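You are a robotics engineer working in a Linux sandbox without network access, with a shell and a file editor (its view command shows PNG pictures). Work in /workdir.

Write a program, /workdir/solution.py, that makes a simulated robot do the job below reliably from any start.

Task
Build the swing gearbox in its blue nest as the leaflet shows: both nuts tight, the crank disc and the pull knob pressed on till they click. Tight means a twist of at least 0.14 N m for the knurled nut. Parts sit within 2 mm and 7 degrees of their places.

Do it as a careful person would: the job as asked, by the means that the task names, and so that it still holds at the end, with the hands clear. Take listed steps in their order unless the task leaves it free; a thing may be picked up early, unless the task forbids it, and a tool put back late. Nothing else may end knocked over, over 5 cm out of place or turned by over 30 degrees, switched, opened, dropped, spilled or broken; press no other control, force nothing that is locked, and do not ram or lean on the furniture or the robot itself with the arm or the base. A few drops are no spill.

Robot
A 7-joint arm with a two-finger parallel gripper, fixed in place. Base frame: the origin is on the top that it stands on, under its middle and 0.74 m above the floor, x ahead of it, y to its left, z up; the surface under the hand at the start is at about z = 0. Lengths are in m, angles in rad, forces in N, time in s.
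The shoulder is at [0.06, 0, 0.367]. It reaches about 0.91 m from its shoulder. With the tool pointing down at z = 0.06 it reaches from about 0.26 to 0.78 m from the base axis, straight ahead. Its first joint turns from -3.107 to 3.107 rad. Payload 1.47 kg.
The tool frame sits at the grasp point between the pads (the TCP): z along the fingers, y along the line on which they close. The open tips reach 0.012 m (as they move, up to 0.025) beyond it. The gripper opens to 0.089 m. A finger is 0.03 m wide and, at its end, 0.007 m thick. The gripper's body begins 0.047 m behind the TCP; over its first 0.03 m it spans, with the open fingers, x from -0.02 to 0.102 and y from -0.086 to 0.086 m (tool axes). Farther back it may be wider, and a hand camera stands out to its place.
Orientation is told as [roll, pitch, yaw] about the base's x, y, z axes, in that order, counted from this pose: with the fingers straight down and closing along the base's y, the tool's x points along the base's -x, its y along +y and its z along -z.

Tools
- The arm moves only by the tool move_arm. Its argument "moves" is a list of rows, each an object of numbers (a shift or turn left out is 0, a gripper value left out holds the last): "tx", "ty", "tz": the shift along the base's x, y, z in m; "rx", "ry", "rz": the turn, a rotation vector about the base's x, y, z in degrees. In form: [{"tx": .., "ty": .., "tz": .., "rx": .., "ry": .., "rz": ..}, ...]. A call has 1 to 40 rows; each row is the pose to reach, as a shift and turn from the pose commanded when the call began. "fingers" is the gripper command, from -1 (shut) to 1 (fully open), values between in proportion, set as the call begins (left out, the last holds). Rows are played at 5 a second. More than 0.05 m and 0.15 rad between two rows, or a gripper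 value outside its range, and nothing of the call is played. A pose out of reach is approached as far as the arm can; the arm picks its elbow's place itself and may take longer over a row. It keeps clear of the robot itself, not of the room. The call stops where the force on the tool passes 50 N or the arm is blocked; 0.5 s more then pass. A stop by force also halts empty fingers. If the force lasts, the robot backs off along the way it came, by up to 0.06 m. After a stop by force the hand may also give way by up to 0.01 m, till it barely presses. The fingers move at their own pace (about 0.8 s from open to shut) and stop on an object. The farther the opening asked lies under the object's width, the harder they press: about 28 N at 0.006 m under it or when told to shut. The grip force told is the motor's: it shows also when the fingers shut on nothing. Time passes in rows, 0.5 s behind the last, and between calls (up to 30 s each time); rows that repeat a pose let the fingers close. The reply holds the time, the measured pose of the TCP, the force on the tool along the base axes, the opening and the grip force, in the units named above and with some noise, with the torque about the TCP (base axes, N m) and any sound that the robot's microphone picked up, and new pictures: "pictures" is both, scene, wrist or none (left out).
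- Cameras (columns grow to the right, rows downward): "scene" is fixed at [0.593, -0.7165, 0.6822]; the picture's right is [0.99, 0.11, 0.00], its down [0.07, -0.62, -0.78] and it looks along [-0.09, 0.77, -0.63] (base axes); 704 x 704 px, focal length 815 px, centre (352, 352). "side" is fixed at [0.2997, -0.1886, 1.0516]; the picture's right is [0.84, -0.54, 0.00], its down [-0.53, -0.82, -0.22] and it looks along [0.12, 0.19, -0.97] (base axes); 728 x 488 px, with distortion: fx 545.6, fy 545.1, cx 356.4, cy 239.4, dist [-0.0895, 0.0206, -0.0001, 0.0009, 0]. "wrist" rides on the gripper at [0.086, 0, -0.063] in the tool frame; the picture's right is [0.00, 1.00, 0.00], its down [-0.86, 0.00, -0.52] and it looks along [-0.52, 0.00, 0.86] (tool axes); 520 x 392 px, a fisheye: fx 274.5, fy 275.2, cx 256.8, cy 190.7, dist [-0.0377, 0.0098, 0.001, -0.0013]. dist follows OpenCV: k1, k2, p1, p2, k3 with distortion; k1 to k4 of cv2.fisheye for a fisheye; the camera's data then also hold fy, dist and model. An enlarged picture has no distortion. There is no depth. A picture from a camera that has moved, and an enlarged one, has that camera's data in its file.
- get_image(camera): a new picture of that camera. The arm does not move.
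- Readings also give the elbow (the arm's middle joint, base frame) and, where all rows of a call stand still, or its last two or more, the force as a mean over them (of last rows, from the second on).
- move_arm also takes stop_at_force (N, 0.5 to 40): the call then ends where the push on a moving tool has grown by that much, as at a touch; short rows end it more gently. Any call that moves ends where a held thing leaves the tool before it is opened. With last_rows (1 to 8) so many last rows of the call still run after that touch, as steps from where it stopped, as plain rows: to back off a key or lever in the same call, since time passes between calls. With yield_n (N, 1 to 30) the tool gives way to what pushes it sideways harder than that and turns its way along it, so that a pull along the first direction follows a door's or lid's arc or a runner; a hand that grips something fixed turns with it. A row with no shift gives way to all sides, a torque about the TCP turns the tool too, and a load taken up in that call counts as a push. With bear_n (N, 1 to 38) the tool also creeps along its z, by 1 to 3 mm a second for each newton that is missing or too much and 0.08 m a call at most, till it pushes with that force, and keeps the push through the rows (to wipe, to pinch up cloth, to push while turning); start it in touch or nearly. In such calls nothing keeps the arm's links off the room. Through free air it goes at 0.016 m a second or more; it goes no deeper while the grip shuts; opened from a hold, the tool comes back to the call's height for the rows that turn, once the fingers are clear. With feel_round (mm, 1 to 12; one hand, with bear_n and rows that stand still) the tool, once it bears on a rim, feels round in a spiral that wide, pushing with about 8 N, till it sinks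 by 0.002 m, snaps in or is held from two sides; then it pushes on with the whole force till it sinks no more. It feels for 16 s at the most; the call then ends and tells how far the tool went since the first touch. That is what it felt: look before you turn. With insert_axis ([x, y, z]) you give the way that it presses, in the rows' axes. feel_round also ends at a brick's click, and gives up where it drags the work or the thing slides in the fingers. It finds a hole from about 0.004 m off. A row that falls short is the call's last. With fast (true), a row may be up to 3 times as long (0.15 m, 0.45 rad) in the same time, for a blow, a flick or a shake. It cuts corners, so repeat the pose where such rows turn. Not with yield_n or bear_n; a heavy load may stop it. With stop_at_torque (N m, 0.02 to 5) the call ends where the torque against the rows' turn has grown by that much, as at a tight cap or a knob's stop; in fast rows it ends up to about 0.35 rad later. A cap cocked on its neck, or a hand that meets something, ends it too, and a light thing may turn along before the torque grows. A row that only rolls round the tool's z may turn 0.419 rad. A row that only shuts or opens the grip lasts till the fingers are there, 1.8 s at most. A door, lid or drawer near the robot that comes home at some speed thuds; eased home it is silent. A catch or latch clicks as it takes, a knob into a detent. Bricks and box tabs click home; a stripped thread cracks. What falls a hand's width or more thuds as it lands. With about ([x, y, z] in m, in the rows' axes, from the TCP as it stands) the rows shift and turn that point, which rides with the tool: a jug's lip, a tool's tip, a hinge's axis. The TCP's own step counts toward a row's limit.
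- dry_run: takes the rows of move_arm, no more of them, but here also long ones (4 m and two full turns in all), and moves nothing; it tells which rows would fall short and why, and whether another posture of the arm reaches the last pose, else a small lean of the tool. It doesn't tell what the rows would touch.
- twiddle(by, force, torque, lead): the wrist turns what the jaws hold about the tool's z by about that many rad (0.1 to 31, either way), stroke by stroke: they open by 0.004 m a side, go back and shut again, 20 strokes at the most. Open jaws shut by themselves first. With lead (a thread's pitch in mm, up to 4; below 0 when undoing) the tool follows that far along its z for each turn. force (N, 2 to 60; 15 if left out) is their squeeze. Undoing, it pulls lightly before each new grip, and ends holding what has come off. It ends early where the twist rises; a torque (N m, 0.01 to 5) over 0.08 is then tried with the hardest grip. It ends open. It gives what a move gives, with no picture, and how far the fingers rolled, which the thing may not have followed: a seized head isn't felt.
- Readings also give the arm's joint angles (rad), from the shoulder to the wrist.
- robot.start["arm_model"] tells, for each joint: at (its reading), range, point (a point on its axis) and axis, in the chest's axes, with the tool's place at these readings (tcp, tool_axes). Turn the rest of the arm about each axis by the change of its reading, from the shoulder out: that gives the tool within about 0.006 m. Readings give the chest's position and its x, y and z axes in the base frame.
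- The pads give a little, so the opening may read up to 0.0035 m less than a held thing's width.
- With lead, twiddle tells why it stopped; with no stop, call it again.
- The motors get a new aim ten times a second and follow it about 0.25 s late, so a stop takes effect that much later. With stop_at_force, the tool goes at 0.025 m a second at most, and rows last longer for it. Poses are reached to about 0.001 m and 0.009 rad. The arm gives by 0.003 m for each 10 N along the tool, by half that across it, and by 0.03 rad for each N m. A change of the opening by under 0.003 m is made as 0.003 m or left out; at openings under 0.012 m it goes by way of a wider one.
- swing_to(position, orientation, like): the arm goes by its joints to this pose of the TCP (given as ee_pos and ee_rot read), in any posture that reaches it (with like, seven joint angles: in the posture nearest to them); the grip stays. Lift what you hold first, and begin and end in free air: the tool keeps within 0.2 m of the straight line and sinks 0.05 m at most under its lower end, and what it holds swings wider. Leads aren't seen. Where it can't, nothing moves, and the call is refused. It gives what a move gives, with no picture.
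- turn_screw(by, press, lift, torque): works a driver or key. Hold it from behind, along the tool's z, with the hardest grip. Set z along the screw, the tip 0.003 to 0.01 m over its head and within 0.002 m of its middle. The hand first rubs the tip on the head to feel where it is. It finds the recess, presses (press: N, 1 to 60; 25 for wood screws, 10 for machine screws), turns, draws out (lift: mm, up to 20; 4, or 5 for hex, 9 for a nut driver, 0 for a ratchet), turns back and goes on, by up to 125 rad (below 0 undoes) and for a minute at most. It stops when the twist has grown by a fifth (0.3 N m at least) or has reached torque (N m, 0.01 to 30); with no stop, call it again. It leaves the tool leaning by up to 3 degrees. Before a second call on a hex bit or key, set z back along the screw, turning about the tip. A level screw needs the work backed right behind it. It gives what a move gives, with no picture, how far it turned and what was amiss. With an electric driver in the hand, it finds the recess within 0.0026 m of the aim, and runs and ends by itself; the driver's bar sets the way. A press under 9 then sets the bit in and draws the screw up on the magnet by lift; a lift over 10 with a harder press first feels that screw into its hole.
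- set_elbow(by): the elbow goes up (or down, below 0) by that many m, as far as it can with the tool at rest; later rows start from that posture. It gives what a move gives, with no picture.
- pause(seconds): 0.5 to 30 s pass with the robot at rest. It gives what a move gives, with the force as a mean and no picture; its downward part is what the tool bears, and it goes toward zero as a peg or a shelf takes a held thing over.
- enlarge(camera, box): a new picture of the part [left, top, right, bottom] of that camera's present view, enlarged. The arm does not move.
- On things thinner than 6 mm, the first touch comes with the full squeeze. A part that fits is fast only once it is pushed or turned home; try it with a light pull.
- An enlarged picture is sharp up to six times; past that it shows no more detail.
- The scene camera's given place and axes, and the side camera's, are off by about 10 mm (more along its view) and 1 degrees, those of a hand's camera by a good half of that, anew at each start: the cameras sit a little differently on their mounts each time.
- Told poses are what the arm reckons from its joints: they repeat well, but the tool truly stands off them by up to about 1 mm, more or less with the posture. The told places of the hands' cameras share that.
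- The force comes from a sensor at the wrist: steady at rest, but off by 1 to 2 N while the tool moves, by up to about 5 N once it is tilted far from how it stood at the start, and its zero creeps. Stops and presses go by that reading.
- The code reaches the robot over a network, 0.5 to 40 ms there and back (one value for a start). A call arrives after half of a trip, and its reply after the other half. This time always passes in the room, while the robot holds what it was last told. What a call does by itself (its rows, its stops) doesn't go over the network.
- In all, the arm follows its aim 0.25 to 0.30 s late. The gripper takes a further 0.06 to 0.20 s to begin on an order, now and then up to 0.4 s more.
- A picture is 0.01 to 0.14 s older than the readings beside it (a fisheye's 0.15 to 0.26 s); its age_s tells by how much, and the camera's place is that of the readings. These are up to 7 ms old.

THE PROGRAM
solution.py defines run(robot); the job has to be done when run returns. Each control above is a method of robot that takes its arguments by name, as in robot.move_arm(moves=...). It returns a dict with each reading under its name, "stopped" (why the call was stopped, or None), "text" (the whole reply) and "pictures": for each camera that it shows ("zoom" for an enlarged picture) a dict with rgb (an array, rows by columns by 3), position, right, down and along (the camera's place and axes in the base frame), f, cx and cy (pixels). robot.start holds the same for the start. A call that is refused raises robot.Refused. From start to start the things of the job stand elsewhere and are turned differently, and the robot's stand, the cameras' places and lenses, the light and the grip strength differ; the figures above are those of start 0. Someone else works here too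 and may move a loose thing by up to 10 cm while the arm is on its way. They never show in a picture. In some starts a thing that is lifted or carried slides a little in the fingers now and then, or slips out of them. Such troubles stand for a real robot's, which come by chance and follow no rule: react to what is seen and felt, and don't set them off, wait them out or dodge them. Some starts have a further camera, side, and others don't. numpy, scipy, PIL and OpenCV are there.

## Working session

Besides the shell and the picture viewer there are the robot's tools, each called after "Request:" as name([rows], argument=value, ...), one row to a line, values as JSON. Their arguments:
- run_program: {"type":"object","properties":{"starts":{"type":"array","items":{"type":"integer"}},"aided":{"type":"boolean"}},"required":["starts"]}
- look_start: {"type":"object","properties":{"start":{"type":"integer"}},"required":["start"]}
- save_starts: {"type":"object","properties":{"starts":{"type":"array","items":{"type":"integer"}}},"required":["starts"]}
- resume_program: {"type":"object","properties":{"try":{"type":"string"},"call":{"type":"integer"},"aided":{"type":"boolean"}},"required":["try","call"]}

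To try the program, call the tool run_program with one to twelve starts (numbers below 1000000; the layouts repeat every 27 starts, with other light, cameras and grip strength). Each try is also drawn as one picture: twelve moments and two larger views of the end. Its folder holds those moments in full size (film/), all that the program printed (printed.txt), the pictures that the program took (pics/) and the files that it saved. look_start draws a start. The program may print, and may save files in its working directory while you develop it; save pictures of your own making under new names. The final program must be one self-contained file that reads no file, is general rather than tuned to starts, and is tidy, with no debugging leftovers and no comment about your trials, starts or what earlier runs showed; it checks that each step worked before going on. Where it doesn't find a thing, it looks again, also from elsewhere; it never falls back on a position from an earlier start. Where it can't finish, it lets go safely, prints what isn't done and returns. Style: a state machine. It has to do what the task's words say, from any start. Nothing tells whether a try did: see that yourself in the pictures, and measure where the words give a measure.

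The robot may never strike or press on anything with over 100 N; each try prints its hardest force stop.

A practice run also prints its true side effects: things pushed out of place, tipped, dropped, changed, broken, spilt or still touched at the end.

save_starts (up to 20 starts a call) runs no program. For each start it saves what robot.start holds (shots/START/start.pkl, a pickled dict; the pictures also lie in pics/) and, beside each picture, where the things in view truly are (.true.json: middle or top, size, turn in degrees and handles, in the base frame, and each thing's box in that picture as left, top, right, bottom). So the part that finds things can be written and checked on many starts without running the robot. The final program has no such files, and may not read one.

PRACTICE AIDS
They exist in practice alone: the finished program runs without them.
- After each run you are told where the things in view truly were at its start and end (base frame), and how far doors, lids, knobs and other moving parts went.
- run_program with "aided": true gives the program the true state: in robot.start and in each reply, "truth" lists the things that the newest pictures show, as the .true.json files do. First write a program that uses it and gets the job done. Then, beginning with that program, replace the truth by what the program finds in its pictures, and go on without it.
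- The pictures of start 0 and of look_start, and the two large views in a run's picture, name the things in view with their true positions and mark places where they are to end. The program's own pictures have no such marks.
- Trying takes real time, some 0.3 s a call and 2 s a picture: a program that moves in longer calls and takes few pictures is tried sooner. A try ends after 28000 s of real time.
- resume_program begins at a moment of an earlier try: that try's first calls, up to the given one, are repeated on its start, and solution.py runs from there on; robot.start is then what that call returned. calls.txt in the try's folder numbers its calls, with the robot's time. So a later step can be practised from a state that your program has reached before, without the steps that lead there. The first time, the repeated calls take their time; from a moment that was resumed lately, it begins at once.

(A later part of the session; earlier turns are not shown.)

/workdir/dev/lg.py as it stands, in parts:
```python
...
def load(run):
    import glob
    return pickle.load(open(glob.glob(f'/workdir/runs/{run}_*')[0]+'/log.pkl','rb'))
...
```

```bash
cd /workdir && python - <<'E'
import pickle,glob,re,collections
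L=pickle.load(open('runs/019_start92/log.pkl','rb'))
for i in (26,27,44): print(i,L[i][2]['text'][:900]); print([k for k in L[i][2]])
for p in sorted(glob.glob('runs/019*/log.pkl')):
    L=pickle.load(open(p,'rb'))
    c=collections.Counter(k for n,kw,r in L for k in r)
    print(p,{k:v for k,v in c.items() if v<60})
    for i,(n,kw,r) in enumerate(L):
        if 'short' in r.get('text',''): print('  ',i,n,r['ee_pos'],r['ee_rot'],r['joint angles'],re.findall(r'[^\n]*short[^\n]*',r['text'])[0][:200])
E
awk '/STEP steel/,/STEP black/' runs/019_start92/debug.txt | cut -c1-200 | grep -v 'swing\|enlarge' | tail -n +121
```

```text
26 clock: 28.6
ee_pos: [0.1442, -0.1785, 0.0699]
ee_rot: [0.002, -0.002, -2.782]
wrist_force: [0.0, 0.4, -0.2]
ft_torque: [-0.06, 0.0, 0.0]
opening: 0.0177
gripper_force: 0.0
joint angles: [-0.955, 0.265, -0.302, 2.695, -2.765, -0.208, 1.164]
elbow: [0.119, -0.111, 0.637]
joints allow a turn about the tool's z of: [2.967, -4.538]
chest position: [-0.0002, -0.0001, 0.3669]
chest axes: [[1.0, 0.0, 0.0], [0.0, 1.0, 0.0], [0.0, 0.0, 1.0]]
['stopped', 'text', 'clock', 'ee_pos', 'ee_rot', 'wrist_force', 'ft_torque', 'opening', 'gripper_force', 'joint angles', 'elbow', "joints allow a turn about the tool's z of", 'chest position', 'chest axes', 'truth', 'pictures']
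27 clock: 29.5
ee_pos: [0.1438, -0.179, 0.067]
ee_rot: [0.0, -0.002, -2.782]
wrist_force: [0.0, -0.1, -0.2]
ft_torque: [0.01, 0.0, 0.0]
opening: 0.0177
gripper_force: 0.1
joint angles: [-0.977, 0.276, -0.286, 2.691, -2.754, -0.199, 1.15]
elbow: [0.1189, -0.114, 0.6349]
out of reach, approached as far as the arm can: row 2 (row 2: the arm would meet the robot's body; short by 0.007 m and 0.0 rad)
joints allow a turn about the tool's z of: [0.0, -2.793]
chest position: [-0.0002, -0.0001, 0.3669]
chest axes: [[1.0, 0.0, 0.0], [0.0, 1.0, 0.0], [0.0, 0.0, 1.0]]
['stopped', 'text', 'clock', 'ee_pos', 'ee_rot', 'wrist_force', 'ft_torque', 'opening', 'gripper_force', 'joint angles', 'elbow', 'out of reach, approached as far as the arm can', "joints allow a turn about the tool's z of", 'chest position', 'chest axes', 'truth', 'pictures']
44 clock: 46.7
ee_pos: [0.1505, -0.1759, 0.0681]
ee_rot: [0.0, 0.003, 0.349]
wrist_force: [0.3, 0.0, -0.3]
ft_torque: [0.0, 0.04, 0.01]
opening: 0.0168
gripper_force: 0.0
joint angles: [-0.96, 0.274, -0.239, 2.683, -2.834, -0.202, -1.841]
elbow: [0.1229, -0.1119, 0.635]
out of reach, approached as far as the arm can: row 2 (row 2: the arm would meet the robot's body; short by 0.007 m and 0.0 rad)
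joints allow a turn about the tool's z of: [2.967, -1.396]
chest position: [-0.0002, -0.0001, 0.3669]
chest axes: [[1.0, 0.0, 0.0], [0.0, 1.0, 0.0], [0.0, 0.0, 1.0]]
['stopped', 'text', 'clock', 'ee_pos', 'ee_rot', 'wrist_force', 'ft_torque', 'opening', 'gripper_force', 'joint angles', 'elbow', 'out of reach, approached as far as the arm can', "joints allow a turn about the tool's z of", 'chest position', 'chest axes', 'truth', 'pictures']
runs/019_start100/log.pkl {'arm_model': 1, 'taken': 3, '2.42 times; it has an f, cx and cy of its own': 1, '2.83 times; it has an f, cx and cy of its own': 1, '1.36 times; it has an f, cx and cy of its own': 1, '2.05 times; it has an f, cx and cy of its own': 1, '3.70 times; it has an f, cx and cy of its own': 1, '3.05 times; it has an f, cx and cy of its own': 1, '1.41 times; it has an f, cx and cy of its own': 3, 'stopped in row 8': 3, 'stopped in row 3': 3, '1.39 times; it has an f, cx and cy of its own': 1, '1.26 times; it has an f, cx and cy of its own': 1, '1.97 times; it has an f, cx and cy of its own': 1, '3.04 times; it has an f, cx and cy of its own': 1, '2.43 times; it has an f, cx and cy of its own': 1, '1.22 times; it has an f, cx and cy of its own': 1, 'stopped in row 9': 1, 'stopped in row 6': 1, '1.14 times; it has an f, cx and cy of its own': 1, '2.09 times; it has an f, cx and cy of its own': 2, '4.26 times; it has an f, cx and cy of its own': 1, '3.71 times; it has an f, cx and cy of its own': 1, 'stopped in row 5': 6, '3.76 times; it has an f, cx and cy of its own': 1, '3.40 times; it has an f, cx and cy of its own': 1, '1.32 times; it has an f, cx and cy of its own': 3, 'stopped in row 4': 2, '1.20 times; it has an f, cx and cy of its own': 1, '2.06 times; it has an f, cx and cy of its own': 1, '3.37 times; it has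 an f, cx and cy of its own': 1, '3.16 times; it has an f, cx and cy of its own': 1, 'stopped in row 12': 1, '1.17 times; it has an f, cx and cy of its own': 3, '1.44 times; it has an f, cx and cy of its own': 1, '1.30 times; it has an f, cx and cy of its own': 1, '1.01 times; it has an f, cx and cy of its own': 1, '1.16 times; it has an f, cx and cy of its own': 1, '2.23 times; it has an f, cx and cy of its own': 3, '5.38 times; it has an f, cx and cy of its own': 1, '4.75 times; it has an f, cx and cy of its own': 1, '5.32 times; it has an f, cx and cy of its own': 2, '4.84 times; it has an f, cx and cy of its own': 2, 'fingers rolled': 10, 'strokes': 10, '0.99 times; it has an f, cx and cy of its own': 1, '1.31 times; it has an f, cx and cy of its own': 1, '2.18 times; it has an f, cx and cy of its own': 1, '4.73 times; it has an f, cx and cy of its own': 1, '4.42 times; it has an f, cx and cy of its own': 1, 'stopped in row 7': 1, '1.38 times; it has an f, cx and cy of its own': 1, 'heard': 2, '1.29 times; it has an f, cx and cy of its own': 1, '2.13 times; it has an f, cx and cy of its own': 1, '4.30 times; it has an f, cx and cy of its own': 1, '2.14 times; it has an f, cx and cy of its own': 1, '4.29 times; it has an f, cx and cy of its own': 1, '3.61 times; it has an f, cx and cy of its own': 1, '1.19 times; it has an f, cx and cy of its own': 1, 'stopped in row 10': 1, '1.07 times; it has an f, cx and cy of its own': 1}
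runs/019_start101/log.pkl {'arm_model': 1, 'taken': 2, '2.64 times; it has an f, cx and cy of its own': 1, '3.00 times; it has an f, cx and cy of its own': 1, '1.57 times; it has an f, cx and cy of its own': 1, '2.31 times; it has an f, cx and cy of its own': 1, '4.20 times; it has an f, cx and cy of its own': 1, '3.65 times; it has an f, cx and cy of its own': 1, '1.61 times; it has an f, cx and cy of its own': 1, 'stopped in row 8': 2, '1.59 times; it has an f, cx and cy of its own': 1, '2.12 times; it has an f, cx and cy of its own': 1, '3.43 times; it has an f, cx and cy of its own': 1, '2.92 times; it has an f, cx and cy of its own': 1, '1.38 times; it has an f, cx and cy of its own': 1, 'stopped in row 12': 2, '1.32 times; it has an f, cx and cy of its own': 1, '2.23 times; it has an f, cx and cy of its own': 1, '4.69 times; it has an f, cx and cy of its own': 1, '4.35 times; it has an f, cx and cy of its own': 1, '1.67 times; it has an f, cx and cy of its own': 1, 'stopped in row 10': 1, 'stopped in row 3': 2, '1.52 times; it has an f, cx and cy of its own': 2, '2.21 times; it has an f, cx and cy of its own': 1, '4.18 times; it has an f, cx and cy of its own': 1, '4.05 times; it has an f, cx and cy of its own': 1, '1.77 times; it has an f, cx and cy of its own': 1, '1.58 times; it has an f, cx and cy of its own': 1, '1.55 times; it has an f, cx and cy of its own': 1, '1.23 times; it has an f, cx and cy of its own': 1, '1.53 times; it has an f, cx and cy of its own': 1, 'stopped in row 5': 2, '1.39 times; it has an f, cx and cy of its own': 1, '2.60 times; it has an f, cx and cy of its own': 1, '5.75 times; it has an f, cx and cy of its own': 2, '5.44 times; it has an f, cx and cy of its own': 1, '1.56 times; it has an f, cx and cy of its own': 1, 'fingers rolled':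 10, 'strokes': 10, '1.43 times; it has an f, cx and cy of its own': 1, '2.61 times; it has an f, cx and cy of its own': 1, '5.42 times; it has an f, cx and cy of its own': 1, '1.76 times; it has an f, cx and cy of its own': 1, 'stopped in row 4': 1, '1.40 times; it has an f, cx and cy of its own': 1, '2.33 times; it has an f, cx and cy of its own': 1, '5.40 times; it has an f, cx and cy of its own': 1, '5.27 times; it has an f, cx and cy of its own': 1, '1.51 times; it has an f, cx and cy of its own': 1, 'stopped in row 7': 2, '1.46 times; it has an f, cx and cy of its own': 1, 'heard': 2, '1.37 times; it has an f, cx and cy of its own': 1, '2.28 times; it has an f, cx and cy of its own': 1, '4.87 times; it has an f, cx and cy of its own': 1, '4.32 times; it has an f, cx and cy of its own': 1, '1.65 times; it has an f, cx and cy of its own': 1, '1.63 times; it has an f, cx and cy of its own': 1, 'stopped in row 11': 1, 'stopped in row 1': 1, '1.49 times; it has an f, cx and cy of its own': 1}
runs/019_start4/log.pkl {'arm_model': 1, 'taken': 2, '2.85 times; it has an f, cx and cy of its own': 1, '2.89 times; it has an f, cx and cy of its own': 1, '1.42 times; it has an f, cx and cy of its own': 2, '2.12 times; it has an f, cx and cy of its own': 1, '3.89 times; it has an f, cx and cy of its own': 1, '3.29 times; it has an f, cx and cy of its own': 2, '1.47 times; it has an f, cx and cy of its own': 3, 'stopped in row 8': 2, '1.45 times; it has an f, cx and cy of its own': 1, '2.03 times; it has an f, cx and cy of its own': 1, '2.67 times; it has an f, cx and cy of its own': 1, '1.39 times; it has an f, cx and cy of its own': 3, 'stopped in row 11': 1, '1.31 times; it has an f, cx and cy of its own': 2, '2.16 times; it has an f, cx and cy of its own': 1, '3.96 times; it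 has an f, cx and cy of its own': 1, '3.61 times; it has an f, cx and cy of its own': 1, '1.40 times; it has an f, cx and cy of its own': 1, 'stopped in row 4': 4, 'stopped in row 5': 4, '1.30 times; it has an f, cx and cy of its own': 1, '2.13 times; it has an f, cx and cy of its own': 1, '3.56 times; it has an f, cx and cy of its own': 1, '3.41 times; it has an f, cx and cy of its own': 1, '1.49 times; it has an f, cx and cy of its own': 2, 'stopped in row 10': 2, '1.26 times; it has an f, cx and cy of its own': 1, '1.08 times; it has an f, cx and cy of its own': 1, '1.25 times; it has an f, cx and cy of its own': 2, '2.35 times; it has an f, cx and cy of its own': 1, '5.55 times; it has an f, cx and cy of its own': 1, '5.20 times; it has an f, cx and cy of its own': 2, 'fingers rolled': 10, 'strokes': 10, '2.34 times; it has an f, cx and cy of its own': 1, '5.57 times; it has an f, cx and cy of its own': 1, '1.50 times; it has an f, cx and cy of its own': 1, '2.25 times; it has an f, cx and cy of its own': 1, '4.97 times; it has an f, cx and cy of its own': 1, '4.75 times; it has an f, cx and cy of its own': 1, '1.28 times; it has an f, cx and cy of its own': 1, 'heard': 2, '1.20 times; it has an f, cx and cy of its own': 1, '2.20 times; it has an f, cx and cy of its own': 1, '4.49 times; it has an f, cx and cy of its own': 1, '3.93 times; it has an f, cx and cy of its own': 1, '1.51 times; it has an f, cx and cy of its own': 1, 'stopped in row 1': 1, '1.10 times; it has an f, cx and cy of its own': 1}
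runs/019_start87/log.pkl {'arm_model': 1, 'taken': 4, '2.77 times; it has an f, cx and cy of its own': 1, '3.06 times; it has an f, cx and cy of its own': 1, '1.64 times; it has an f, cx and cy of its own': 1, '2.42 times; it has an f, cx and cy of its own': 2, '4.38 times; it has an f, cx and cy of its own': 1, '3.81 times; it has an f, cx and cy of its own': 1, '1.23 times; it has an f, cx and cy of its own': 1, 'stopped in row 8': 2, '1.20 times; it has an f, cx and cy of its own': 1, '2.29 times; it has an f, cx and cy of its own': 1, '3.54 times; it has an f, cx and cy of its own': 1, '3.04 times; it has an f, cx and cy of its own': 1, '1.59 times; it has an f, cx and cy of its own': 2, 'stopped in row 4': 3, 'stopped in row 10': 3, '1.52 times; it has an f, cx and cy of its own': 3, '2.28 times; it has an f, cx and cy of its own': 1, '4.44 times; it has an f, cx and cy of its own': 1, '4.16 times; it has an f, cx and cy of its own': 1, '1.61 times; it has an f, cx and cy of its own': 2, 'stopped in row 3': 1, 'stopped in row 7': 3, '1.48 times; it has an f, cx and cy of its own': 1, '2.43 times; it has an f, cx and cy of its own': 2, '4.14 times; it has an f, cx and cy of its own': 1, '4.11 times; it has an f, cx and cy of its own': 1, '1.35 times; it has an f, cx and cy of its own': 1, '1.63 times; it has an f, cx and cy of its own': 1, '1.60 times; it has an f, cx and cy of its own': 2, '1.27 times; it has an f, cx and cy of its own': 1, 'stopped in row 5': 3, '1.43 times; it has an f, cx and cy of its own': 1, '5.74 times; it has an f, cx and cy of its own': 2, '5.42 times; it has an f, cx and cy of its own': 1, 'fingers rolled': 22, 'strokes': 22, '1.54 times; it has an f, cx and cy of its own': 1, '5.41 times; it has an f, cx and cy of its own': 1, '1.65 times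; it has an f, cx and cy of its own': 1, '1.21 times; it has an f, cx and cy of its own': 1, '2.64 times; it has an f, cx and cy of its own': 2, '5.54 times; it has an f, cx and cy of its own': 2, '2.40 times; it has an f, cx and cy of its own': 1, '5.76 times; it has an f, cx and cy of its own': 3, '2.38 times; it has an f, cx and cy of its own': 1, '5.21 times; it has an f, cx and cy of its own': 1, '5.29 times; it has an f, cx and cy of its own': 1, '2.65 times; it has an f, cx and cy of its own': 1, '5.38 times; it has an f, cx and cy of its own': 1, '1.74 times; it has an f, cx and cy of its own': 1, '1.69 times; it has an f, cx and cy of its own': 1, 'heard': 2, '2.33 times; it has an f, cx and cy of its own': 1, '5.01 times; it has an f, cx and cy of its own': 1, '4.48 times; it has an f, cx and cy of its own': 1, '1.77 times; it has an f, cx and cy of its own': 1, '1.72 times; it has an f, cx and cy of its own': 1}
runs/019_start89/log.pkl {'arm_model': 1, 'taken': 3, '2.81 times; it has an f, cx and cy of its own': 1, '2.53 times; it has an f, cx and cy of its own': 1, '1.39 times; it has an f, cx and cy of its own': 1, '2.03 times; it has an f, cx and cy of its own': 1, '3.63 times; it has an f, cx and cy of its own': 2, '2.98 times; it has an f, cx and cy of its own': 3, 'stopped in row 5': 9, '2.04 times; it has an f, cx and cy of its own': 3, '3.62 times; it has an f, cx and cy of its own': 3, '2.99 times; it has an f, cx and cy of its own': 1, '2.05 times; it has an f, cx and cy of its own': 2, '3.00 times; it has an f, cx and cy of its own': 1, '1.06 times; it has an f, cx and cy of its own': 1, 'out of reach, approached as far as the arm can': 2, '3.01 times; it has an f, cx and cy of its own': 1, 'the tool went since the first touch': 1, '1.05 times; it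 has an f, cx and cy of its own': 1, '1.97 times; it has an f, cx and cy of its own': 1, '3.04 times; it has an f, cx and cy of its own': 1, '2.45 times; it has an f, cx and cy of its own': 1, '1.31 times; it has an f, cx and cy of its own': 1, 'stopped in row 12': 1, '1.23 times; it has an f, cx and cy of its own': 2, '2.09 times; it has an f, cx and cy of its own': 1, '3.83 times; it has an f, cx and cy of its own': 1, '3.45 times; it has an f, cx and cy of its own': 1, '1.34 times; it has an f, cx and cy of its own': 1, 'stopped in row 3': 1, 'stopped in row 8': 2, '1.22 times; it has an f, cx and cy of its own': 1, 'refused': 1, '3.69 times; it has an f, cx and cy of its own': 1, '3.46 times; it has an f, cx and cy of its own': 1, '1.47 times; it has an f, cx and cy of its own': 1, 'stopped in row 11': 2, '1.27 times; it has an f, cx and cy of its own': 1, '1.46 times; it has an f, cx and cy of its own': 2, '1.38 times; it has an f, cx and cy of its own': 1, '1.13 times; it has an f, cx and cy of its own': 1, '1.35 times; it has an f, cx and cy of its own': 1, '2.21 times; it has an f, cx and cy of its own': 2, '5.40 times; it has an f, cx and cy of its own': 2, '4.93 times; it has an f, cx and cy of its own': 5, '4.98 times; it has an f, cx and cy of its own': 1, '2.26 times; it has an f, cx and cy of its own': 1, '2.25 times; it has an f, cx and cy of its own': 1, '5.42 times; it has an f, cx and cy of its own': 1, '1.36 times; it has an f, cx and cy of its own': 1, 'fingers rolled': 22, 'strokes': 22, '1.30 times; it has an f, cx and cy of its own': 1, '2.27 times; it has an f, cx and cy of its own': 1, '5.38 times; it has an f, cx and cy of its own': 1, '5.41 times; it has an f, cx and cy of its own': 1, '1.21 times; it has an f, cx and cy of its own': 2, '0.92 times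; it has an f, cx and cy of its own': 1, '2.20 times; it has an f, cx and cy of its own': 1, '4.83 times; it has an f, cx and cy of its own': 1, '4.50 times; it has an f, cx and cy of its own': 1, 'stopped in row 7': 2, '1.42 times; it has an f, cx and cy of its own': 1, 'heard': 2, '1.37 times; it has an f, cx and cy of its own': 1, '2.13 times; it has an f, cx and cy of its own': 1, '4.36 times; it has an f, cx and cy of its own': 1, '3.68 times; it has an f, cx and cy of its own': 1, '1.18 times; it has an f, cx and cy of its own': 1, '1.10 times; it has an f, cx and cy of its own': 1}
   104 move_arm [0.2087, -0.0824, 0.0522] [0.0, 0.178, 1.494] [0.75, 0.374, -0.567, 2.899, 2.334, 0.037, -0.476] out of reach, approached as far as the arm can: row 6 (row 6: the arm would meet the robot's body; short by 0.004 m and 0.0 rad)
   107 move_arm [0.2095, -0.0826, 0.0452] [0.007, 0.173, 1.503] [0.717, 0.412, -0.543, 2.882, 2.344, 0.063, -0.499] out of reach, approached as far as the arm can: row 1, 3 (row 1: the arm would meet the robot's body; short by 0.0 m and 0.0 rad)
runs/019_start92/log.pkl {'arm_model': 1, 'refused': 3, 'taken': 10, '2.86 times; it has an f, cx and cy of its own': 1, '2.61 times; it has an f, cx and cy of its own': 1, '1.46 times; it has an f, cx and cy of its own': 1, '2.14 times; it has an f, cx and cy of its own': 1, '3.88 times; it has an f, cx and cy of its own': 2, 'out of reach, approached as far as the arm can': 6, '2.10 times; it has an f, cx and cy of its own': 7, '3.93 times; it has an f, cx and cy of its own': 1, '4.02 times; it has an f, cx and cy of its own': 1, '3.89 times; it has an f, cx and cy of its own': 1, '3.95 times; it has an f, cx and cy of its own': 1, '4.01 times; it has an f, cx and cy of its own': 1, '4.56 times; it has an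 f, cx and cy of its own': 1, '3.41 times; it has an f, cx and cy of its own': 1, 'stopped in row 6': 1, '3.26 times; it has an f, cx and cy of its own': 1, '1.04 times; it has an f, cx and cy of its own': 1, 'stopped in row 5': 3, '1.03 times; it has an f, cx and cy of its own': 1, '1.34 times; it has an f, cx and cy of its own': 2, '2.01 times; it has an f, cx and cy of its own': 1, '3.15 times; it has an f, cx and cy of its own': 1, '2.57 times; it has an f, cx and cy of its own': 1, '1.23 times; it has an f, cx and cy of its own': 2, 'stopped in row 4': 4, 'stopped in row 10': 2, '1.17 times; it has an f, cx and cy of its own': 1, '2.20 times; it has an f, cx and cy of its own': 1, '4.22 times; it has an f, cx and cy of its own': 1, '3.85 times; it has an f, cx and cy of its own': 1, '1.48 times; it has an f, cx and cy of its own': 2, 'stopped in row 12': 1, '2.16 times; it has an f, cx and cy of its own': 1, '3.73 times; it has an f, cx and cy of its own': 1, '3.57 times; it has an f, cx and cy of its own': 1, '1.62 times; it has an f, cx and cy of its own': 1, 'stopped in row 11': 1, 'stopped in row 3': 1, '1.38 times; it has an f, cx and cy of its own': 3, '1.49 times; it has an f, cx and cy of its own': 1, '1.11 times; it has an f, cx and cy of its own': 1, '1.22 times; it has an f, cx and cy of its own': 1, '2.27 times; it has an f, cx and cy of its own': 1, '5.54 times; it has an f, cx and cy of its own': 1, '5.12 times; it has an f, cx and cy of its own': 1, '1.39 times; it has an f, cx and cy of its own': 1, 'stopped in row 8': 1, 'fingers rolled': 22, 'strokes': 22, '1.44 times; it has an f, cx and cy of its own': 1, '2.40 times; it has an f, cx and cy of its own': 1, '5.57 times; it has an f, cx and cy of its own': 1, '5.13 times; it has an f, cx and cy of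 its own': 1, '1.43 times; it has an f, cx and cy of its own': 1, '1.06 times; it has an f, cx and cy of its own': 1, '2.23 times; it has an f, cx and cy of its own': 1, '4.99 times; it has an f, cx and cy of its own': 1, '4.67 times; it has an f, cx and cy of its own': 1, '1.35 times; it has an f, cx and cy of its own': 1, '1.33 times; it has an f, cx and cy of its own': 1, 'heard': 2, '1.26 times; it has an f, cx and cy of its own': 1, '2.26 times; it has an f, cx and cy of its own': 1, '4.51 times; it has an f, cx and cy of its own': 1, '3.84 times; it has an f, cx and cy of its own': 1, '1.32 times; it has an f, cx and cy of its own': 1, 'stopped in row 7': 1, '1.30 times; it has an f, cx and cy of its own': 1}
   27 move_arm [0.1438, -0.179, 0.067] [0.0, -0.002, -2.782] [-0.977, 0.276, -0.286, 2.691, -2.754, -0.199, 1.15] out of reach, approached as far as the arm can: row 2 (row 2: the arm would meet the robot's body; short by 0.007 m and 0.0 rad)
   44 move_arm [0.1505, -0.1759, 0.0681] [0.0, 0.003, 0.349] [-0.96, 0.274, -0.239, 2.683, -2.834, -0.202, -1.841] out of reach, approached as far as the arm can: row 2 (row 2: the arm would meet the robot's body; short by 0.007 m and 0.0 rad)
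   60 move_arm [0.1437, -0.1782, 0.0678] [0.004, 0.0, 0.352] [-0.998, 0.274, -0.246, 2.686, -2.813, -0.204, -1.911] out of reach, approached as far as the arm can: row 1 (row 1: the arm would meet the robot's body; short by 0.003 m and 0.0 rad)
   76 move_arm [0.1442, -0.1784, 0.0675] [-0.003, -0.003, -2.794] [-0.922, 0.278, -0.367, 2.702, -2.662, -0.208, 1.049] out of reach, approached as far as the arm can: row 2 (row 2: the arm would meet the robot's body; short by 0.007 m and 0.0 rad)
   93 move_arm [0.1504, -0.1758, 0.0685] [-0.004, -0.002, 0.349] [-0.995, 0.267, -0.197, 2.684, -2.869, -0.199, -1.803] out of reach, approached as far as the arm can: row 1 (row 1: the arm would meet the robot's body; short by 0.003 m and 0.0 rad)
   108 move_arm [0.1443, -0.1781, 0.068] [-0.004, -0.002, 0.354] [-1.03, 0.269, -0.202, 2.686, -2.855, -0.197, -1.859] out of reach, approached as far as the arm can: row 1 (row 1: the arm would meet the robot's body; short by 0.003 m and 0.0 rad)
runs/019_start94/log.pkl {'arm_model': 1, 'taken': 2, '2.68 times; it has an f, cx and cy of its own': 1, '2.62 times; it has an f, cx and cy of its own': 1, '1.48 times; it has an f, cx and cy of its own': 2, '2.10 times; it has an f, cx and cy of its own': 1, '3.93 times; it has an f, cx and cy of its own': 1, '3.28 times; it has an f, cx and cy of its own': 1, '1.49 times; it has an f, cx and cy of its own': 1, 'stopped in row 8': 2, '1.24 times; it has an f, cx and cy of its own': 4, '2.02 times; it has an f, cx and cy of its own': 2, '3.68 times; it has an f, cx and cy of its own': 1, '3.56 times; it has an f, cx and cy of its own': 1, '2.76 times; it has an f, cx and cy of its own': 1, 'stopped in row 5': 6, 'stopped in row 3': 1, '3.18 times; it has an f, cx and cy of its own': 1, '2.60 times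; it has an f, cx and cy of its own': 1, 'stopped in row 12': 1, '1.20 times; it has an f, cx and cy of its own': 1, '2.23 times; it has an f, cx and cy of its own': 1, '4.26 times; it has an f, cx and cy of its own': 1, '3.88 times; it has an f, cx and cy of its own': 1, '1.50 times; it has an f, cx and cy of its own': 3, '1.34 times; it has an f, cx and cy of its own': 1, '2.12 times; it has an f, cx and cy of its own': 1, '3.75 times; it has an f, cx and cy of its own': 1, '3.60 times; it has an f, cx and cy of its own': 1, '1.63 times; it has an f, cx and cy of its own': 1, '1.39 times; it has an f, cx and cy of its own': 1, '1.40 times; it has an f, cx and cy of its own': 3, '1.12 times; it has an f, cx and cy of its own': 1, '2.43 times; it has an f, cx and cy of its own': 2, '5.63 times; it has an f, cx and cy of its own': 1, '5.21 times; it has an f, cx and cy of its own': 1, 'fingers rolled': 10, 'strokes': 10, '1.44 times; it has an f, cx and cy of its own': 1, '5.62 times; it has an f, cx and cy of its own': 1, '5.15 times; it has an f, cx and cy of its own': 1, '1.10 times; it has an f, cx and cy of its own': 1, 'stopped in row 4': 1, '1.02 times; it has an f, cx and cy of its own': 1, '2.24 times; it has an f, cx and cy of its own': 1, '5.07 times; it has an f, cx and cy of its own': 1, '4.73 times; it has an f, cx and cy of its own': 1, '1.27 times; it has an f, cx and cy of its own': 2, 'heard': 2, '2.18 times; it has an f, cx and cy of its own': 1, '4.45 times; it has an f, cx and cy of its own': 1, '3.86 times; it has an f, cx and cy of its own': 1, 'stopped in row 7': 1, '1.47 times; it has an f, cx and cy of its own': 1, 'stopped in row 10': 1, '1.14 times; it has an f, cx and cy of its own': 1}
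runs/019_start98/log.pkl {'arm_model': 1, 'taken': 2, '2.99 times; it has an f, cx and cy of its own': 1, '2.93 times; it has an f, cx and cy of its own': 1, '1.43 times; it has an f, cx and cy of its own': 1, '2.06 times; it has an f, cx and cy of its own': 1, '3.87 times; it has an f, cx and cy of its own': 1, '3.17 times; it has an f, cx and cy of its own': 1, '1.51 times; it has an f, cx and cy of its own': 1, 'stopped in row 8': 2, '1.48 times; it has an f, cx and cy of its own': 1, '1.98 times; it has an f, cx and cy of its own': 1, '3.22 times; it has an f, cx and cy of its own': 1, '3.13 times; it has an f, cx and cy of its own': 1, '2.53 times; it has an f, cx and cy of its own': 1, '1.42 times; it has an f, cx and cy of its own': 2, 'stopped in row 4': 3, 'stopped in row 5': 6, '2.59 times; it has an f, cx and cy of its own': 1, 'the tool went since the first touch': 2, 'stopped in row 3': 3, '1.39 times; it has an f, cx and cy of its own': 1, '2.15 times; it has an f, cx and cy of its own': 1, '3.84 times; it has an f, cx and cy of its own': 1, '3.77 times; it has an f, cx and cy of its own': 1, '3.46 times; it has an f, cx and cy of its own': 1, '1.37 times; it has an f, cx and cy of its own': 1, 'stopped in row 7': 1, '1.21 times; it has an f, cx and cy of its own': 2, '2.08 times; it has an f, cx and cy of its own': 1, '3.44 times; it has an f, cx and cy of its own': 1, '3.26 times; it has an f, cx and cy of its own': 1, '1.44 times; it has an f, cx and cy of its own': 1, 'stopped in row 10': 1, '1.19 times; it has an f, cx and cy of its own': 1, '1.45 times; it has an f, cx and cy of its own': 2, '1.32 times; it has an f, cx and cy of its own': 3, '1.06 times; it has an f, cx and cy of its own': 1, '1.31 times; it has an f, cx and cy of its own': 1, '1.16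 times; it has an f, cx and cy of its own': 1, '2.36 times; it has an f, cx and cy of its own': 1, '5.41 times; it has an f, cx and cy of its own': 2, '4.91 times; it has an f, cx and cy of its own': 1, '1.33 times; it has an f, cx and cy of its own': 1, 'fingers rolled': 10, 'strokes': 10, '2.23 times; it has an f, cx and cy of its own': 1, '4.89 times; it has an f, cx and cy of its own': 1, '1.15 times; it has an f, cx and cy of its own': 2, '1.50 times; it has an f, cx and cy of its own': 1, '2.20 times; it has an f, cx and cy of its own': 1, '4.83 times; it has an f, cx and cy of its own': 1, '4.48 times; it has an f, cx and cy of its own': 1, '4.49 times; it has an f, cx and cy of its own': 1, 'heard': 2, '2.22 times; it has an f, cx and cy of its own': 1, '4.37 times; it has an f, cx and cy of its own': 1, '3.68 times; it has an f, cx and cy of its own': 1, '1.28 times; it has an f, cx and cy of its own': 1, 'stopped in row 11': 1}
STATE find
identify steel worm [[0.89, 0.82], [0.9, 0.82]] 2 0.89 0.82 [ 0.218 -0.324  0.005] 0
STATE approach
  #140 move_1 {'fingers': 0.146} t153.8 w133 c18 p[0.205, -0.3933, 0.1299] r[ 0.   -0.   -1.74] F[-0.2, 0.1, -0.4] o0.0508 g0.1 {'mean force': [0.05, 0.0, -0.26]}  
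grip 0.042 0 0.19 1.52 [-0.949  0.604 -0.241  2.068 -2.855 -0.501 -0.876]
identify steel worm [[0.74, 0.82], [0.74, 0.82]] 2 0.74 0.82 [ 0.219 -0.324  0.005] 0
STATE grasp
  #144 move_1  t157.8 w137 c18 p[0.2189, -0.3243, 0.0683] r[ 0.    0.   -0.53] F[0.2, -0.1, -0.5] o0.0508 g0.1   
  #145 move_9 {'stop_at_force': 3.5} t160.2 w138 c18 p[0.2189, -0.3239, 0.0252] r[ 0.    0.   -0.53] F[0.2, 0.0, -0.2] o0.0508 g0.1   
  #146 move_1 {'fingers': -0.236} t161.8 w140 c18 p[0.2188, -0.3238, 0.0253] r[ 0.    0.   -0.53] F[0.1, 0.1, -0.1] o0.042 g27.4 {'mean force': [0.02, 0.14, -0.06]}  
  #147 move_4 {'stop_at_force': 12} t164.1 w143 c18 p[0.2193, -0.3243, 0.0701] r[ 0.    0.   -0.53] F[-0.3, -0.3, -0.7] o0.042 g27.0   
STATE carry
STATE aim
held [(np.float64(0.78), array([0.7, 0.3, 1.7]), array([-0. ,  0. ,  0.2])), (np.float64(0.81), array([-0.8,  0.1,  3.1]), array([-0. ,  0. ,  0.2]))]
sight 0.75 [ 0.19 -0.03  0.04 -0.04 -0.01 -0.02 -0.42  0.07 -0.01]
  #153 move_1  t169.1 w150 c18 p[0.224, -0.1184, 0.0813] r[0.   0.   1.45] F[0.2, -0.2, -0.5] o0.042 g27.5   
STATE insert
  #154 move_5 {'stop_at_force': 3.5} t170.6 w151 c18 p[0.224, -0.1189, 0.0608] r[0.   0.   1.45] F[0.2, -0.1, -0.1] o0.042 g27.5   
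  #155 move_8 {'stop_at_force': 3.5} t172.1 w153 c18 p[0.2246, -0.1191, 0.0569] r[0.   0.   1.45] F[0.1, 0.1, 0.0] o0.0313 g0.1  stopped in row 5: the held thing left the tool; the commanded pose is n
TROUBLE the steel worm slipped out of the fingers
STATE recover
  #156 move_1 {'fingers': -0.117} t173.1 w154 c18 p[0.2246, -0.1191, 0.0568] r[-0.    0.    1.45] F[0.0, 0.0, -0.2] o0.0397 g0.0 {'mean force': [0.01, 0.02, -0.25]}  
  #157 move_2  t174.0 w154 c18 p[0.2243, -0.1192, 0.0788] r[-0.    0.    1.45] F[0.3, 0.1, -0.4] o0.0397 g0.1   
STATE check
sight 0.72 [ 0.24 -0.15  0.12 -0.01 -0.   -0.06  0.14  0.19 -0.12]
check 0.61 [-0.4  0.2  1.8] 2.6 False
sight 0.76 [ 0.81 -0.37 -0.05 -0.01  0.1   0.   -0.   -0.09 -0.08]
check 0.76 [-0.2  0.7 -0.1] 1.5 False
STATE begin_step
STEP black crank gear
```

```bash
cd /workdir && awk '/STEP steel/,/STEP black/' runs/019_start89/debug.txt | cut -c1-170 | grep -v 'swing\|enlarge\|fingers' | head -90; grep -h REFUSED runs/019*/debug.txt | cut -c1-250; grep -B4 -A3 feel_round runs/019_start98/debug.txt | cut -c1-200
```

```text
STEP steel worm
STATE find
identify steel worm [[0.9, 0.84], [0.9, 0.84]] 2 0.9 0.84 [ 0.21  -0.316  0.005] 0
STATE approach
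grip 0.042 0 0.74 5.81 [-1.159  0.276  0.     2.665  0.     0.201 -1.643]
identify steel worm [[0.75, 0.79], [0.75, 0.79]] 2 0.75 0.79 [ 0.209 -0.317  0.005] 0
STATE grasp
  #21 move_1  t24.6 w28 c5 p[0.1996, -0.3226, 0.0685] r[-0.    0.   -2.66] F[0.0, 0.2, 0.1] o0.0508 g0.1   
  #22 move_9 {'stop_at_force': 3.5} t27.0 w29 c5 p[0.1998, -0.3219, 0.0257] r[-0.    0.   -2.66] F[-0.4, 0.5, -0.2] o0.0508 g0.1   
  #24 move_4 {'stop_at_force': 12} t30.9 w32 c5 p[0.2, -0.3217, 0.0702] r[-0.    0.   -2.66] F[0.0, 0.5, -0.3] o0.0419 g27.8   
STATE carry
STATE set_down
held [(np.float64(0.74), array([-0. ,  0.2,  1.7]), array([-0. ,  0. , -0.1])), (np.float64(0.66), array([-4.5, -0.1,  4.9]), array([ 0. ,  0.1, -0. ]))]
  #28 move_8 {'stop_at_force': 3.5} t35.0 w35 c5 p[0.1596, -0.3239, 0.0325] r[-0.    0.   -2.79] F[0.1, 0.4, 0.0] o0.0419 g27.3   
  #29 move_5 {'stop_at_force': 3.5} t36.6 w37 c5 p[0.1597, -0.3244, 0.0254] r[-0.    0.   -2.79] F[-0.2, 0.7, 0.0] o0.0419 g26.8  stopped in row 5: the force on the tool 
  #31 move_4  t38.9 w38 c5 p[0.1593, -0.324, 0.0679] r[-0.    0.   -2.79] F[-0.5, 0.1, -0.2] o0.05 g0.1   
STATE find
identify steel worm [[0.9, 0.84], [0.94, 0.83]] 2 0.9 0.84 [ 0.17  -0.32   0.005] 0
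STATE approach
grip 0.042 0 0.74 5.81 [-1.272  0.255  0.     2.704  0.     0.182 -1.631]
identify steel worm [[0.76, 0.83], [0.76, 0.82]] 2 0.76 0.83 [ 0.17  -0.32   0.005] 0
STATE grasp
  #38 move_1  t45.0 w43 c7 p[0.1598, -0.3239, 0.0679] r[ 0.    0.   -2.78] F[0.0, 0.3, -0.3] o0.05 g0.0   
  #39 move_9 {'stop_at_force': 3.5} t47.3 w44 c7 p[0.1598, -0.3243, 0.0255] r[-0.    0.   -2.78] F[0.0, 0.6, 0.0] o0.05 g0.0   
  #41 move_4 {'stop_at_force': 12} t51.1 w47 c7 p[0.1594, -0.3237, 0.07] r[-0.    0.   -2.78] F[-0.2, 0.4, -0.9] o0.0419 g26.9   
STATE carry
STATE set_down
held [(np.float64(0.71), array([-0.2,  0. ,  0.1]), array([-0. ,  0. , -0.7])), (np.float64(0.7), array([-0.8,  0.1,  0.7]), array([-0. ,  0.3, -0.7]))]
  #45 move_8 {'stop_at_force': 3.5} t55.1 w51 c7 p[0.1399, -0.3222, 0.0312] r[-0.    0.   -2.79] F[0.0, 0.2, 0.0] o0.0419 g27.2   
  #46 move_5 {'stop_at_force': 3.5} t56.7 w53 c7 p[0.1402, -0.3228, 0.0256] r[-0.    0.   -2.79] F[0.2, 0.6, -0.5] o0.0419 g27.7  stopped in row 5: the force on the tool 
  #48 move_4  t59.1 w54 c7 p[0.1393, -0.3226, 0.0674] r[-0.    0.   -2.79] F[-0.1, 0.1, -0.4] o0.05 g0.0   
STATE find
identify steel worm [[0.9, 0.81], [0.95, 0.81]] 2 0.9 0.81 [ 0.151 -0.319  0.005] 0
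STATE approach
grip 0.042 0 0.74 5.81 [-1.326  0.244  0.     2.726  0.     0.172 -1.675]
identify steel worm [[0.74, 0.81], [0.77, 0.81]] 2 0.74 0.81 [ 0.151 -0.319  0.005] 0
STATE grasp
  #55 move_1  t65.3 w61 c8 p[0.1406, -0.3229, 0.0675] r[-0.    0.   -2.79] F[-0.1, 0.3, -0.1] o0.05 g0.1   
  #56 move_9 {'stop_at_force': 3.5} t67.6 w63 c8 p[0.1409, -0.3229, 0.026] r[ 0.    0.   -2.79] F[0.3, 0.3, 0.0] o0.05 g0.1   
  #58 move_4 {'stop_at_force': 12} t71.6 w66 c8 p[0.1404, -0.323, 0.0711] r[ 0.    0.   -2.79] F[-0.2, 0.2, -0.1] o0.0419 g27.7   
STATE carry
STATE set_down
held [(np.float64(0.75), array([-0.6, -0.1,  0.3]), array([-0. ,  0. , -0.9])), (np.float64(0.72), array([-2.5, -0.1,  2.4]), array([-0. , -0. , -0.9]))]
  #62 move_8 {'stop_at_force': 3.5} t75.6 w70 c8 p[0.141, -0.3224, 0.0321] r[-0.    0.   -2.79] F[-0.2, 0.3, -0.6] o0.0419 g27.4   
  #63 move_5 {'stop_at_force': 3.5} t77.1 w72 c8 p[0.1411, -0.3228, 0.026] r[ 0.    0.   -2.79] F[-0.1, 0.0, 0.7] o0.0419 g27.0  stopped in row 5: the force on the tool c
  #65 move_4  t79.9 w73 c8 p[0.1403, -0.3219, 0.0674] r[ 0.    0.   -2.79] F[-0.3, 0.8, -0.4] o0.05 g0.0   
STATE find
identify steel worm [[0.89, 0.82], [0.95, 0.82]] 2 0.89 0.82 [ 0.151 -0.319  0.005] 0
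STATE approach
grip 0.042 0 0.74 5.81 [-1.326  0.244  0.     2.726  0.     0.172 -1.676]
identify steel worm [[0.77, 0.82], [0.79, 0.81]] 2 0.77 0.82 [ 0.151 -0.319  0.005] 0
STATE grasp
  #72 move_1  t86.0 w80 c10 p[0.1407, -0.3228, 0.0675] r[ 0.    0.   -2.79] F[0.0, 0.2, -0.2] o0.05 g0.0   
  #73 move_9 {'stop_at_force': 3.5} t88.4 w81 c10 p[0.1407, -0.3234, 0.0258] r[ 0.    0.   -2.79] F[-0.3, 0.8, -0.4] o0.05 g0.1   
  #75 move_4 {'stop_at_force': 12} t92.4 w85 c10 p[0.14, -0.3223, 0.0702] r[ 0.    0.   -2.79] F[-0.2, 0.4, -0.9] o0.0419 g27.8   
STATE carry
STATE set_down
held [(np.float64(0.73), array([0. , 0.1, 0.6]), array([-0. ,  0. , -0.9])), (np.float64(0.67), array([-4.6, -0.1,  5.6]), array([ 0. ,  0.1, -0.2]))]
  #79 move_8 {'stop_at_force': 3.5} t96.3 w89 c10 p[0.1396, -0.3229, 0.0324] r[ 0.    0.   -2.79] F[-0.1, 0.5, -0.7] o0.0419 g27.7   
  #80 move_5 {'stop_at_force': 3.5} t98.0 w91 c10 p[0.1394, -0.323, 0.0255] r[ 0.    0.   -2.79] F[-0.1, 0.2, 0.3] o0.0419 g27.1  stopped in row 5: the force on the tool 
  #82 move_4  t100.8 w93 c10 p[0.1394, -0.322, 0.0673] r[ 0.    0.   -2.79] F[0.2, 0.5, -0.2] o0.05 g0.1   
STATE find
identify steel worm [[0.86, 0.84], [0.92, 0.83]] 2 0.86 0.84 [ 0.15  -0.319  0.005] 0
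STATE approach
grip 0.042 0 0.74 5.81 [-1.328  0.243  0.     2.727  0.     0.171 -1.675]
identify steel worm [[0.71, 0.82], [0.72, 0.82]] 2 0.71 0.82 [ 0.15  -0.319  0.005] 0
STATE grasp
  #89 move_1  t106.9 w100 c11 p[0.1401, -0.3227, 0.0675] r[ 0.    0.   -2.79] F[-0.2, 0.8, -0.8] o0.05 g0.0   
  #90 move_9 {'stop_at_force': 3.5} t109.2 w101 c11 p[0.1402, -0.3226, 0.0259] r[ 0.    0.   -2.79] F[-0.3, 0.4, -0.5] o0.05 g0.1   
  #92 move_4 {'stop_at_force': 12} t113.2 w105 c11 p[0.1401, -0.3223, 0.0707] r[ 0.    0.   -2.79] F[-0.3, 0.2, -0.8] o0.0419 g27.7   
STATE carry
STATE aim
held [(np.float64(0.61), array([ 0.9, -0.1,  0.7]), array([ 0. ,  0. , -0.3])), (np.float64(0.63), array([-8.4, -0. , 12.1]), array([-0. ,  0.2,  0. ]))]
sight 0.68 [ 0.22  0.41 -0.22  0.01  0.03  0.02  0.08  0.07 -0.02]
  #102 move_1  t123.6 w117 c12 p[0.209, -0.0822, 0.0791] r[0.   0.18 1.49] F[-0.2, 0.2, -1.3] o0.0419 g27.2   
STATE insert
  #103 move_5 {'stop_at_force': 3.5} t125.3 w119 c12 p[0.2083, -0.0824, 0.0585] r[0.   0.18 1.49] F[0.2, 0.8, -0.8] o0.0419 g27.8   
  #104 move_8 {'stop_at_force': 3.5} t127.0 w120 c12 p[0.2087, -0.0824, 0.0522] r[0.   0.18 1.49] F[-0.1, 0.8, -0.6] o0.0419 g27.4   
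height 4.5 [ 0.2 -0.1]
held [(np.float64(0.57), array([0.4, 0.2, 0. ]), array([ 0. , -0. , -1.8])), (np.float64(0.62), array([ 1.4, -0.4, -3. ]), array([ 0. , -0.2,  0.2]))]
  #107 move_3 {'bear_n': 8, 'feel_round': 3, 'insert_axis': [0, 0, -1]} t145.6 w146 c12 p[0.2095, -0.0826, 0.0452] r[0.01 0.17 1.5 ] F[-1.5, 3.9, 8.7] o0.0419 g27.3 {'mea
height -2.5 [ 1.  -0.3]
  #109 move_3  t148.1 w148 c12 p[0.2103, -0.0828, 0.0763] r[0.01 0.17 1.5 ] F[-0.3, 0.6, -0.8] o0.05 g0.1   
  #110 move_1  t148.8 w149 c12 p[0.2105, -0.0827, 0.078] r[0.01 0.17 1.49] F[0.0, 0.2, -1.0] o0.05 g0.1   
STATE check
sight 0.71 [ 0.1   0.17 -0.16 -0.    0.06  0.01 -0.02  0.17 -0.04]
check 0.61 [ 0.3 -0.2 -2.6] 0.3 False
STATE begin_step
STEP black crank gear
  REFUSED swing_to it found no way there; nothing moved
  REFUSED swing_to it found no way there; nothing moved
  REFUSED swing_to it found no way there; nothing moved
  REFUSED swing_to it found no way there; nothing moved
  #57 move_10 {'stop_at_force': 10} t73.7 w79 c14 p[0.2938, 0.4326, 0.0639] r[-0.01  0.39  1.92] F[0.3, 0.0, 0.4] o0.0119 g18.5  stopped in row 5: the force on the tool changed by as much as was asked
height 13.9 [-0.3  0.1]
  #59 enlarge
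held [(np.float64(0.45), array([ 1.2,  0.2, -1.2]), array([-0.1,  1.2, -1.2])), (np.float64(0.56), array([-1.1,  0.1,  0.1]), array([-0.1,  6.2, -0.9]))]
  #60 move_3 {'bear_n': 8, 'feel_round': 3, 'insert_axis': [0, 0, -1]} t81.2 w89 c14 p[0.2942, 0.4303, 0.051] r[-0.02  0.38  1.92] F[0.0, -0.2, 1.3] o0.0119 g18.7 {'mean force': [0.01, -0.72, 6.57]} s
height 1.0 [ 0.1 -2.2]
  #61 move_1 {'fingers': -0.553} t82.1 w90 c14 p[0.2942, 0.4302, 0.0509] r[-0.02  0.38  1.92] F[0.2, -0.3, 0.5] o0.0202 g0.0 {'mean force': [0.22, -0.24, 0.61]}  
  #62 move_3  t83.3 w91 c14 p[0.2945, 0.4304, 0.0843] r[-0.02  0.38  1.92] F[0.4, -0.1, 0.3] o0.0202 g0.0   
--
  #234 move_5 {'stop_at_force': 10} t603.0 w938 c30 p[0.2945, 0.4811, 0.0847] r[ 0.   0.  -2.6] F[-0.1, 0.4, 1.4] o0.0184 g18.1  stopped in row 4: the force on the tool changed by as much as was asked
height 6.0 [0.1 0.8]
  #236 enlarge
held [(np.float64(0.71), array([-0. ,  0.3, -0.2]), array([ 0. , -0.2, -0. ])), (np.float64(0.71), array([ 0. ,  0.3, -0.3]), array([ 0. , -0.2, -0. ]))]
  #237 move_3 {'bear_n': 8, 'feel_round': 3, 'insert_axis': [0, 0, -1]} t607.3 w953 c30 p[0.2946, 0.4811, 0.079] r[ 0.   0.  -2.6] F[-0.2, 0.3, 1.6] o0.0184 g18.2 {'mean force': [-0.71, -1.32, 7.09]} 
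height 0.3 [0.2 0.8]
  #238 move_1 {'fingers': -0.407} t608.8 w955 c30 p[0.2946, 0.4812, 0.079] r[ 0.   0.  -2.6] F[-0.3, 0.6, 0.5] o0.0263 g0.1 {'mean force': [-0.18, 0.46, 0.72]}  
  #239 move_2  t609.7 w955 c30 p[0.2946, 0.4811, 0.0932] r[ 0.   0.  -2.6] F[-0.2, 0.4, 0.5] o0.0263 g0.1   
```

```bash
cd /workdir && head -30 dev/t_blk.py; grep -l dry_run dev/*.py; cat dev/r5.py | head -40; head -c 1500 runs/016_start62/printed.txt; python - <<'E'
import pickle,glob
for p in sorted(glob.glob('runs/019*/log.pkl')):
    L=pickle.load(open(p,'rb'))
    for i,(n,kw,r) in enumerate(L):
        if 'refused' in r:
            pr=next(r for n,k,r in L[i::-1] if 'ee_pos' in r)
            print(p[5:16],i,pr['ee_pos'],pr['joint angles'],'->',[round(x,3) for x in kw['position']],[round(x,2) for x in kw['like']])
E
```

```text
from dev.cache import *
F=pickle.load(open('dev/fall.pkl','rb'))
items=[(c[0],c[2][1:],T) for c,T in F if c[1]=='crank gear' and T is not None]+[(R('017_start1'),[16,20],flat(0.0065,0.28))]
for p in runs('015'):
    L=loadp(p); ids=[i for i,(n,k,r) in enumerate(L) if n=='enlarge' and any(t['name']=='crank gear' and t['centre'][2]<0.026 for t in r['truth']) and np.linalg.norm(np.array([t['centre'] for t in r['truth'] if t['name']=='crank gear'][0][:2])-r['pictures']['zoom']['position'][:2])<0.13 and i>25][-3:-1]
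    if ids: t=[t for t in L[ids[0]][2]['truth'] if t['name']=='crank gear'][0]; items.append((p,ids,flat(*t['centre'][:2],t['centre'][2]-0.017)))
for p,ids,T in items:
    j,V=setup2(p)
    for i in ids:
        v=V(i); b,s=fit_body(Body(CRANK,T),[v],np.array([1.5,1.5,.5])*MM); o=v.outline(b); px=MM*v.scale(b.middle); c=v.clear()
        ins,band=grown(o,-px)&c,grown(o,4.5*px)&~grown(o,1.5*px)&c
        if ins.sum()<50: continue
        print(p[-12:],i,'s%.2f l%.2f'%(s,j.bench.likeness(CRANK_KIND,b,v)),'mat',v.mat,'in',*np.percentile(v.tint[ins],[10,50,90],0).T,'out',*np.percentile(v.tint[band],[5,50,90],0).T)
def run(robot):
    spy = Spy(robot)
    arm = Arm.__new__(Arm); arm.robot = spy; arm.clicked = False; arm.read(robot.start)
    square = arm.tool; S = 2.0
    for stroke in range(1, 30):
        r = arm.read(spy.twiddle(by=S, force=15, torque=0.19, lead=0.8))
        print(stroke, r['clock'], r['fingers rolled'], r['strokes'], arm.q[[0, 2, 4, 6]], (arm.tool - square)[:3, 3] / MM, angle_between(arm.tool[:3, 2], square[:3, 2]) / DEG, r['opening'], r['stopped'])
        if r['stopped']: break
        goal = shifted(square, -Z * min(4.7, stroke * S / 2 / np.pi * 0.8) * MM)
        start = arm.aimed; turn, shift = turn_between(start, goal), goal[:3, 3] - start[:3, 3]
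        r = arm.play([shifted(turned(start, s * turn), s * shift) for s in np.arange(1, 7) / 6], fast=True)
        print('      back', r['clock'], arm.q[[0, 2, 4, 6]], (arm.tool - goal)[:3, 3] / MM, turn_between(goal, arm.tool) / DEG, r['stopped'])
    print(arm.line(shifted(arm.aimed, 0.03 * Z)))
    spy.save()
1 244.8 2.007 2 [-0.876  0.075  3.075 -1.096] [0.1 0.2 0.1] 0.12306878192485546 0.0259 None
      back 246.7 [-1.292  0.763  2.304 -2.07 ] [ 0.2    0.2   -0.045] [0.04  0.041 0.   ] None
2 254.6 2.007 2 [-0.951  0.22   2.902 -0.859] [-0.4  1.1 -0.6] 0.43160901487410075 0.0259 None
      back 256.3 [-1.426  0.915  2.178 -1.934] [0.7   0.    0.009] [0.445 0.042 0.292] None
3 264.3 2.007 2 [-1.051  0.356  2.772 -0.695] [-1.   0.2 -0.3] 0.3315661637757922 0.0252 None
      back 266.0 [-1.302  0.808  2.183 -1.414] [ 0.3    0.7   -1.236] [  0.604  -0.449 -28.69 ] stopped in row 6: the arm was blocked (arm near the robot's body); the commanded pose is now the measured one
4 274.0 2.007 2 [-0.956  0.257  2.827 -0.251] [ 0.   0.7 -1.9] 0.08561993354153156 0.0248 None
      back 275.6 [-1.323  0.826  2.183 -1.115] [ 0.8    0.5   -0.781] [  1.031  -0.661 -45.989] stopped in row 6: the arm was blocked (arm near the robot's body); the commanded pose is now the measured one
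5 290.1 2.007 3 [-1.121  0.567  2.421 -0.45 ] [-0.5  1.5 -2.4] 0.17793252650406605 0.0248 None
      back 291.4 [-1.325  0.827  2.182 -0.859] [-0.5    1.2   -0.927] [  1.248  -0.726 -60.601] stopped in row 4: the arm was blocked (arm near the robot's body); the commanded pose is now the measured one
6 305.6 2.007 2 [-1.089  0.511  2.499 -0.126] [ 0.   1.4 -2.5] 0.08959116328550677 0.0259 None
      back 306.9 [-1.342  0.841  2.185 -0.661] [ 0.8    0.7   -0.772] [  1.614  -0.802 -72.405] stopped in row 5: the arm was blo019_start89 160 [0.2413, -0.0724, 0.1088] [-1.466, 0.175, 1.129, 2.726, 2.822, -0.33, -0.466] -> [0.228, -0.033, 0.126] [-1.99, 0.1, 1.93, 2.8, 2.86, -0.39, -0.2]
019_start92 2 [0.3852, -0.2144, 0.3156] [-0.853, -0.262, 0.253, 2.34, 0.075, 1.058, 2.498] -> [0.238, -0.191, 0.321] [-1.17, -0.79, 0.3, 2.68, 0.22, 1.24, 2.81]
019_start92 32 [0.1816, -0.1756, 0.1708] [-1.335, -0.099, 0.08, 2.686, -2.812, -0.546, 0.717] -> [0.147, -0.153, 0.247] [-1.77, -0.46, 0.52, 2.67, -2.86, -0.89, 0.27]
019_start92 81 [0.1892, -0.1732, 0.1725] [-1.283, -0.094, 0.028, 2.684, -2.777, -0.552, 0.686] -> [0.148, -0.153, 0.247] [-1.76, -0.46, 0.52, 2.67, -2.86, -0.89, 0.27]
```

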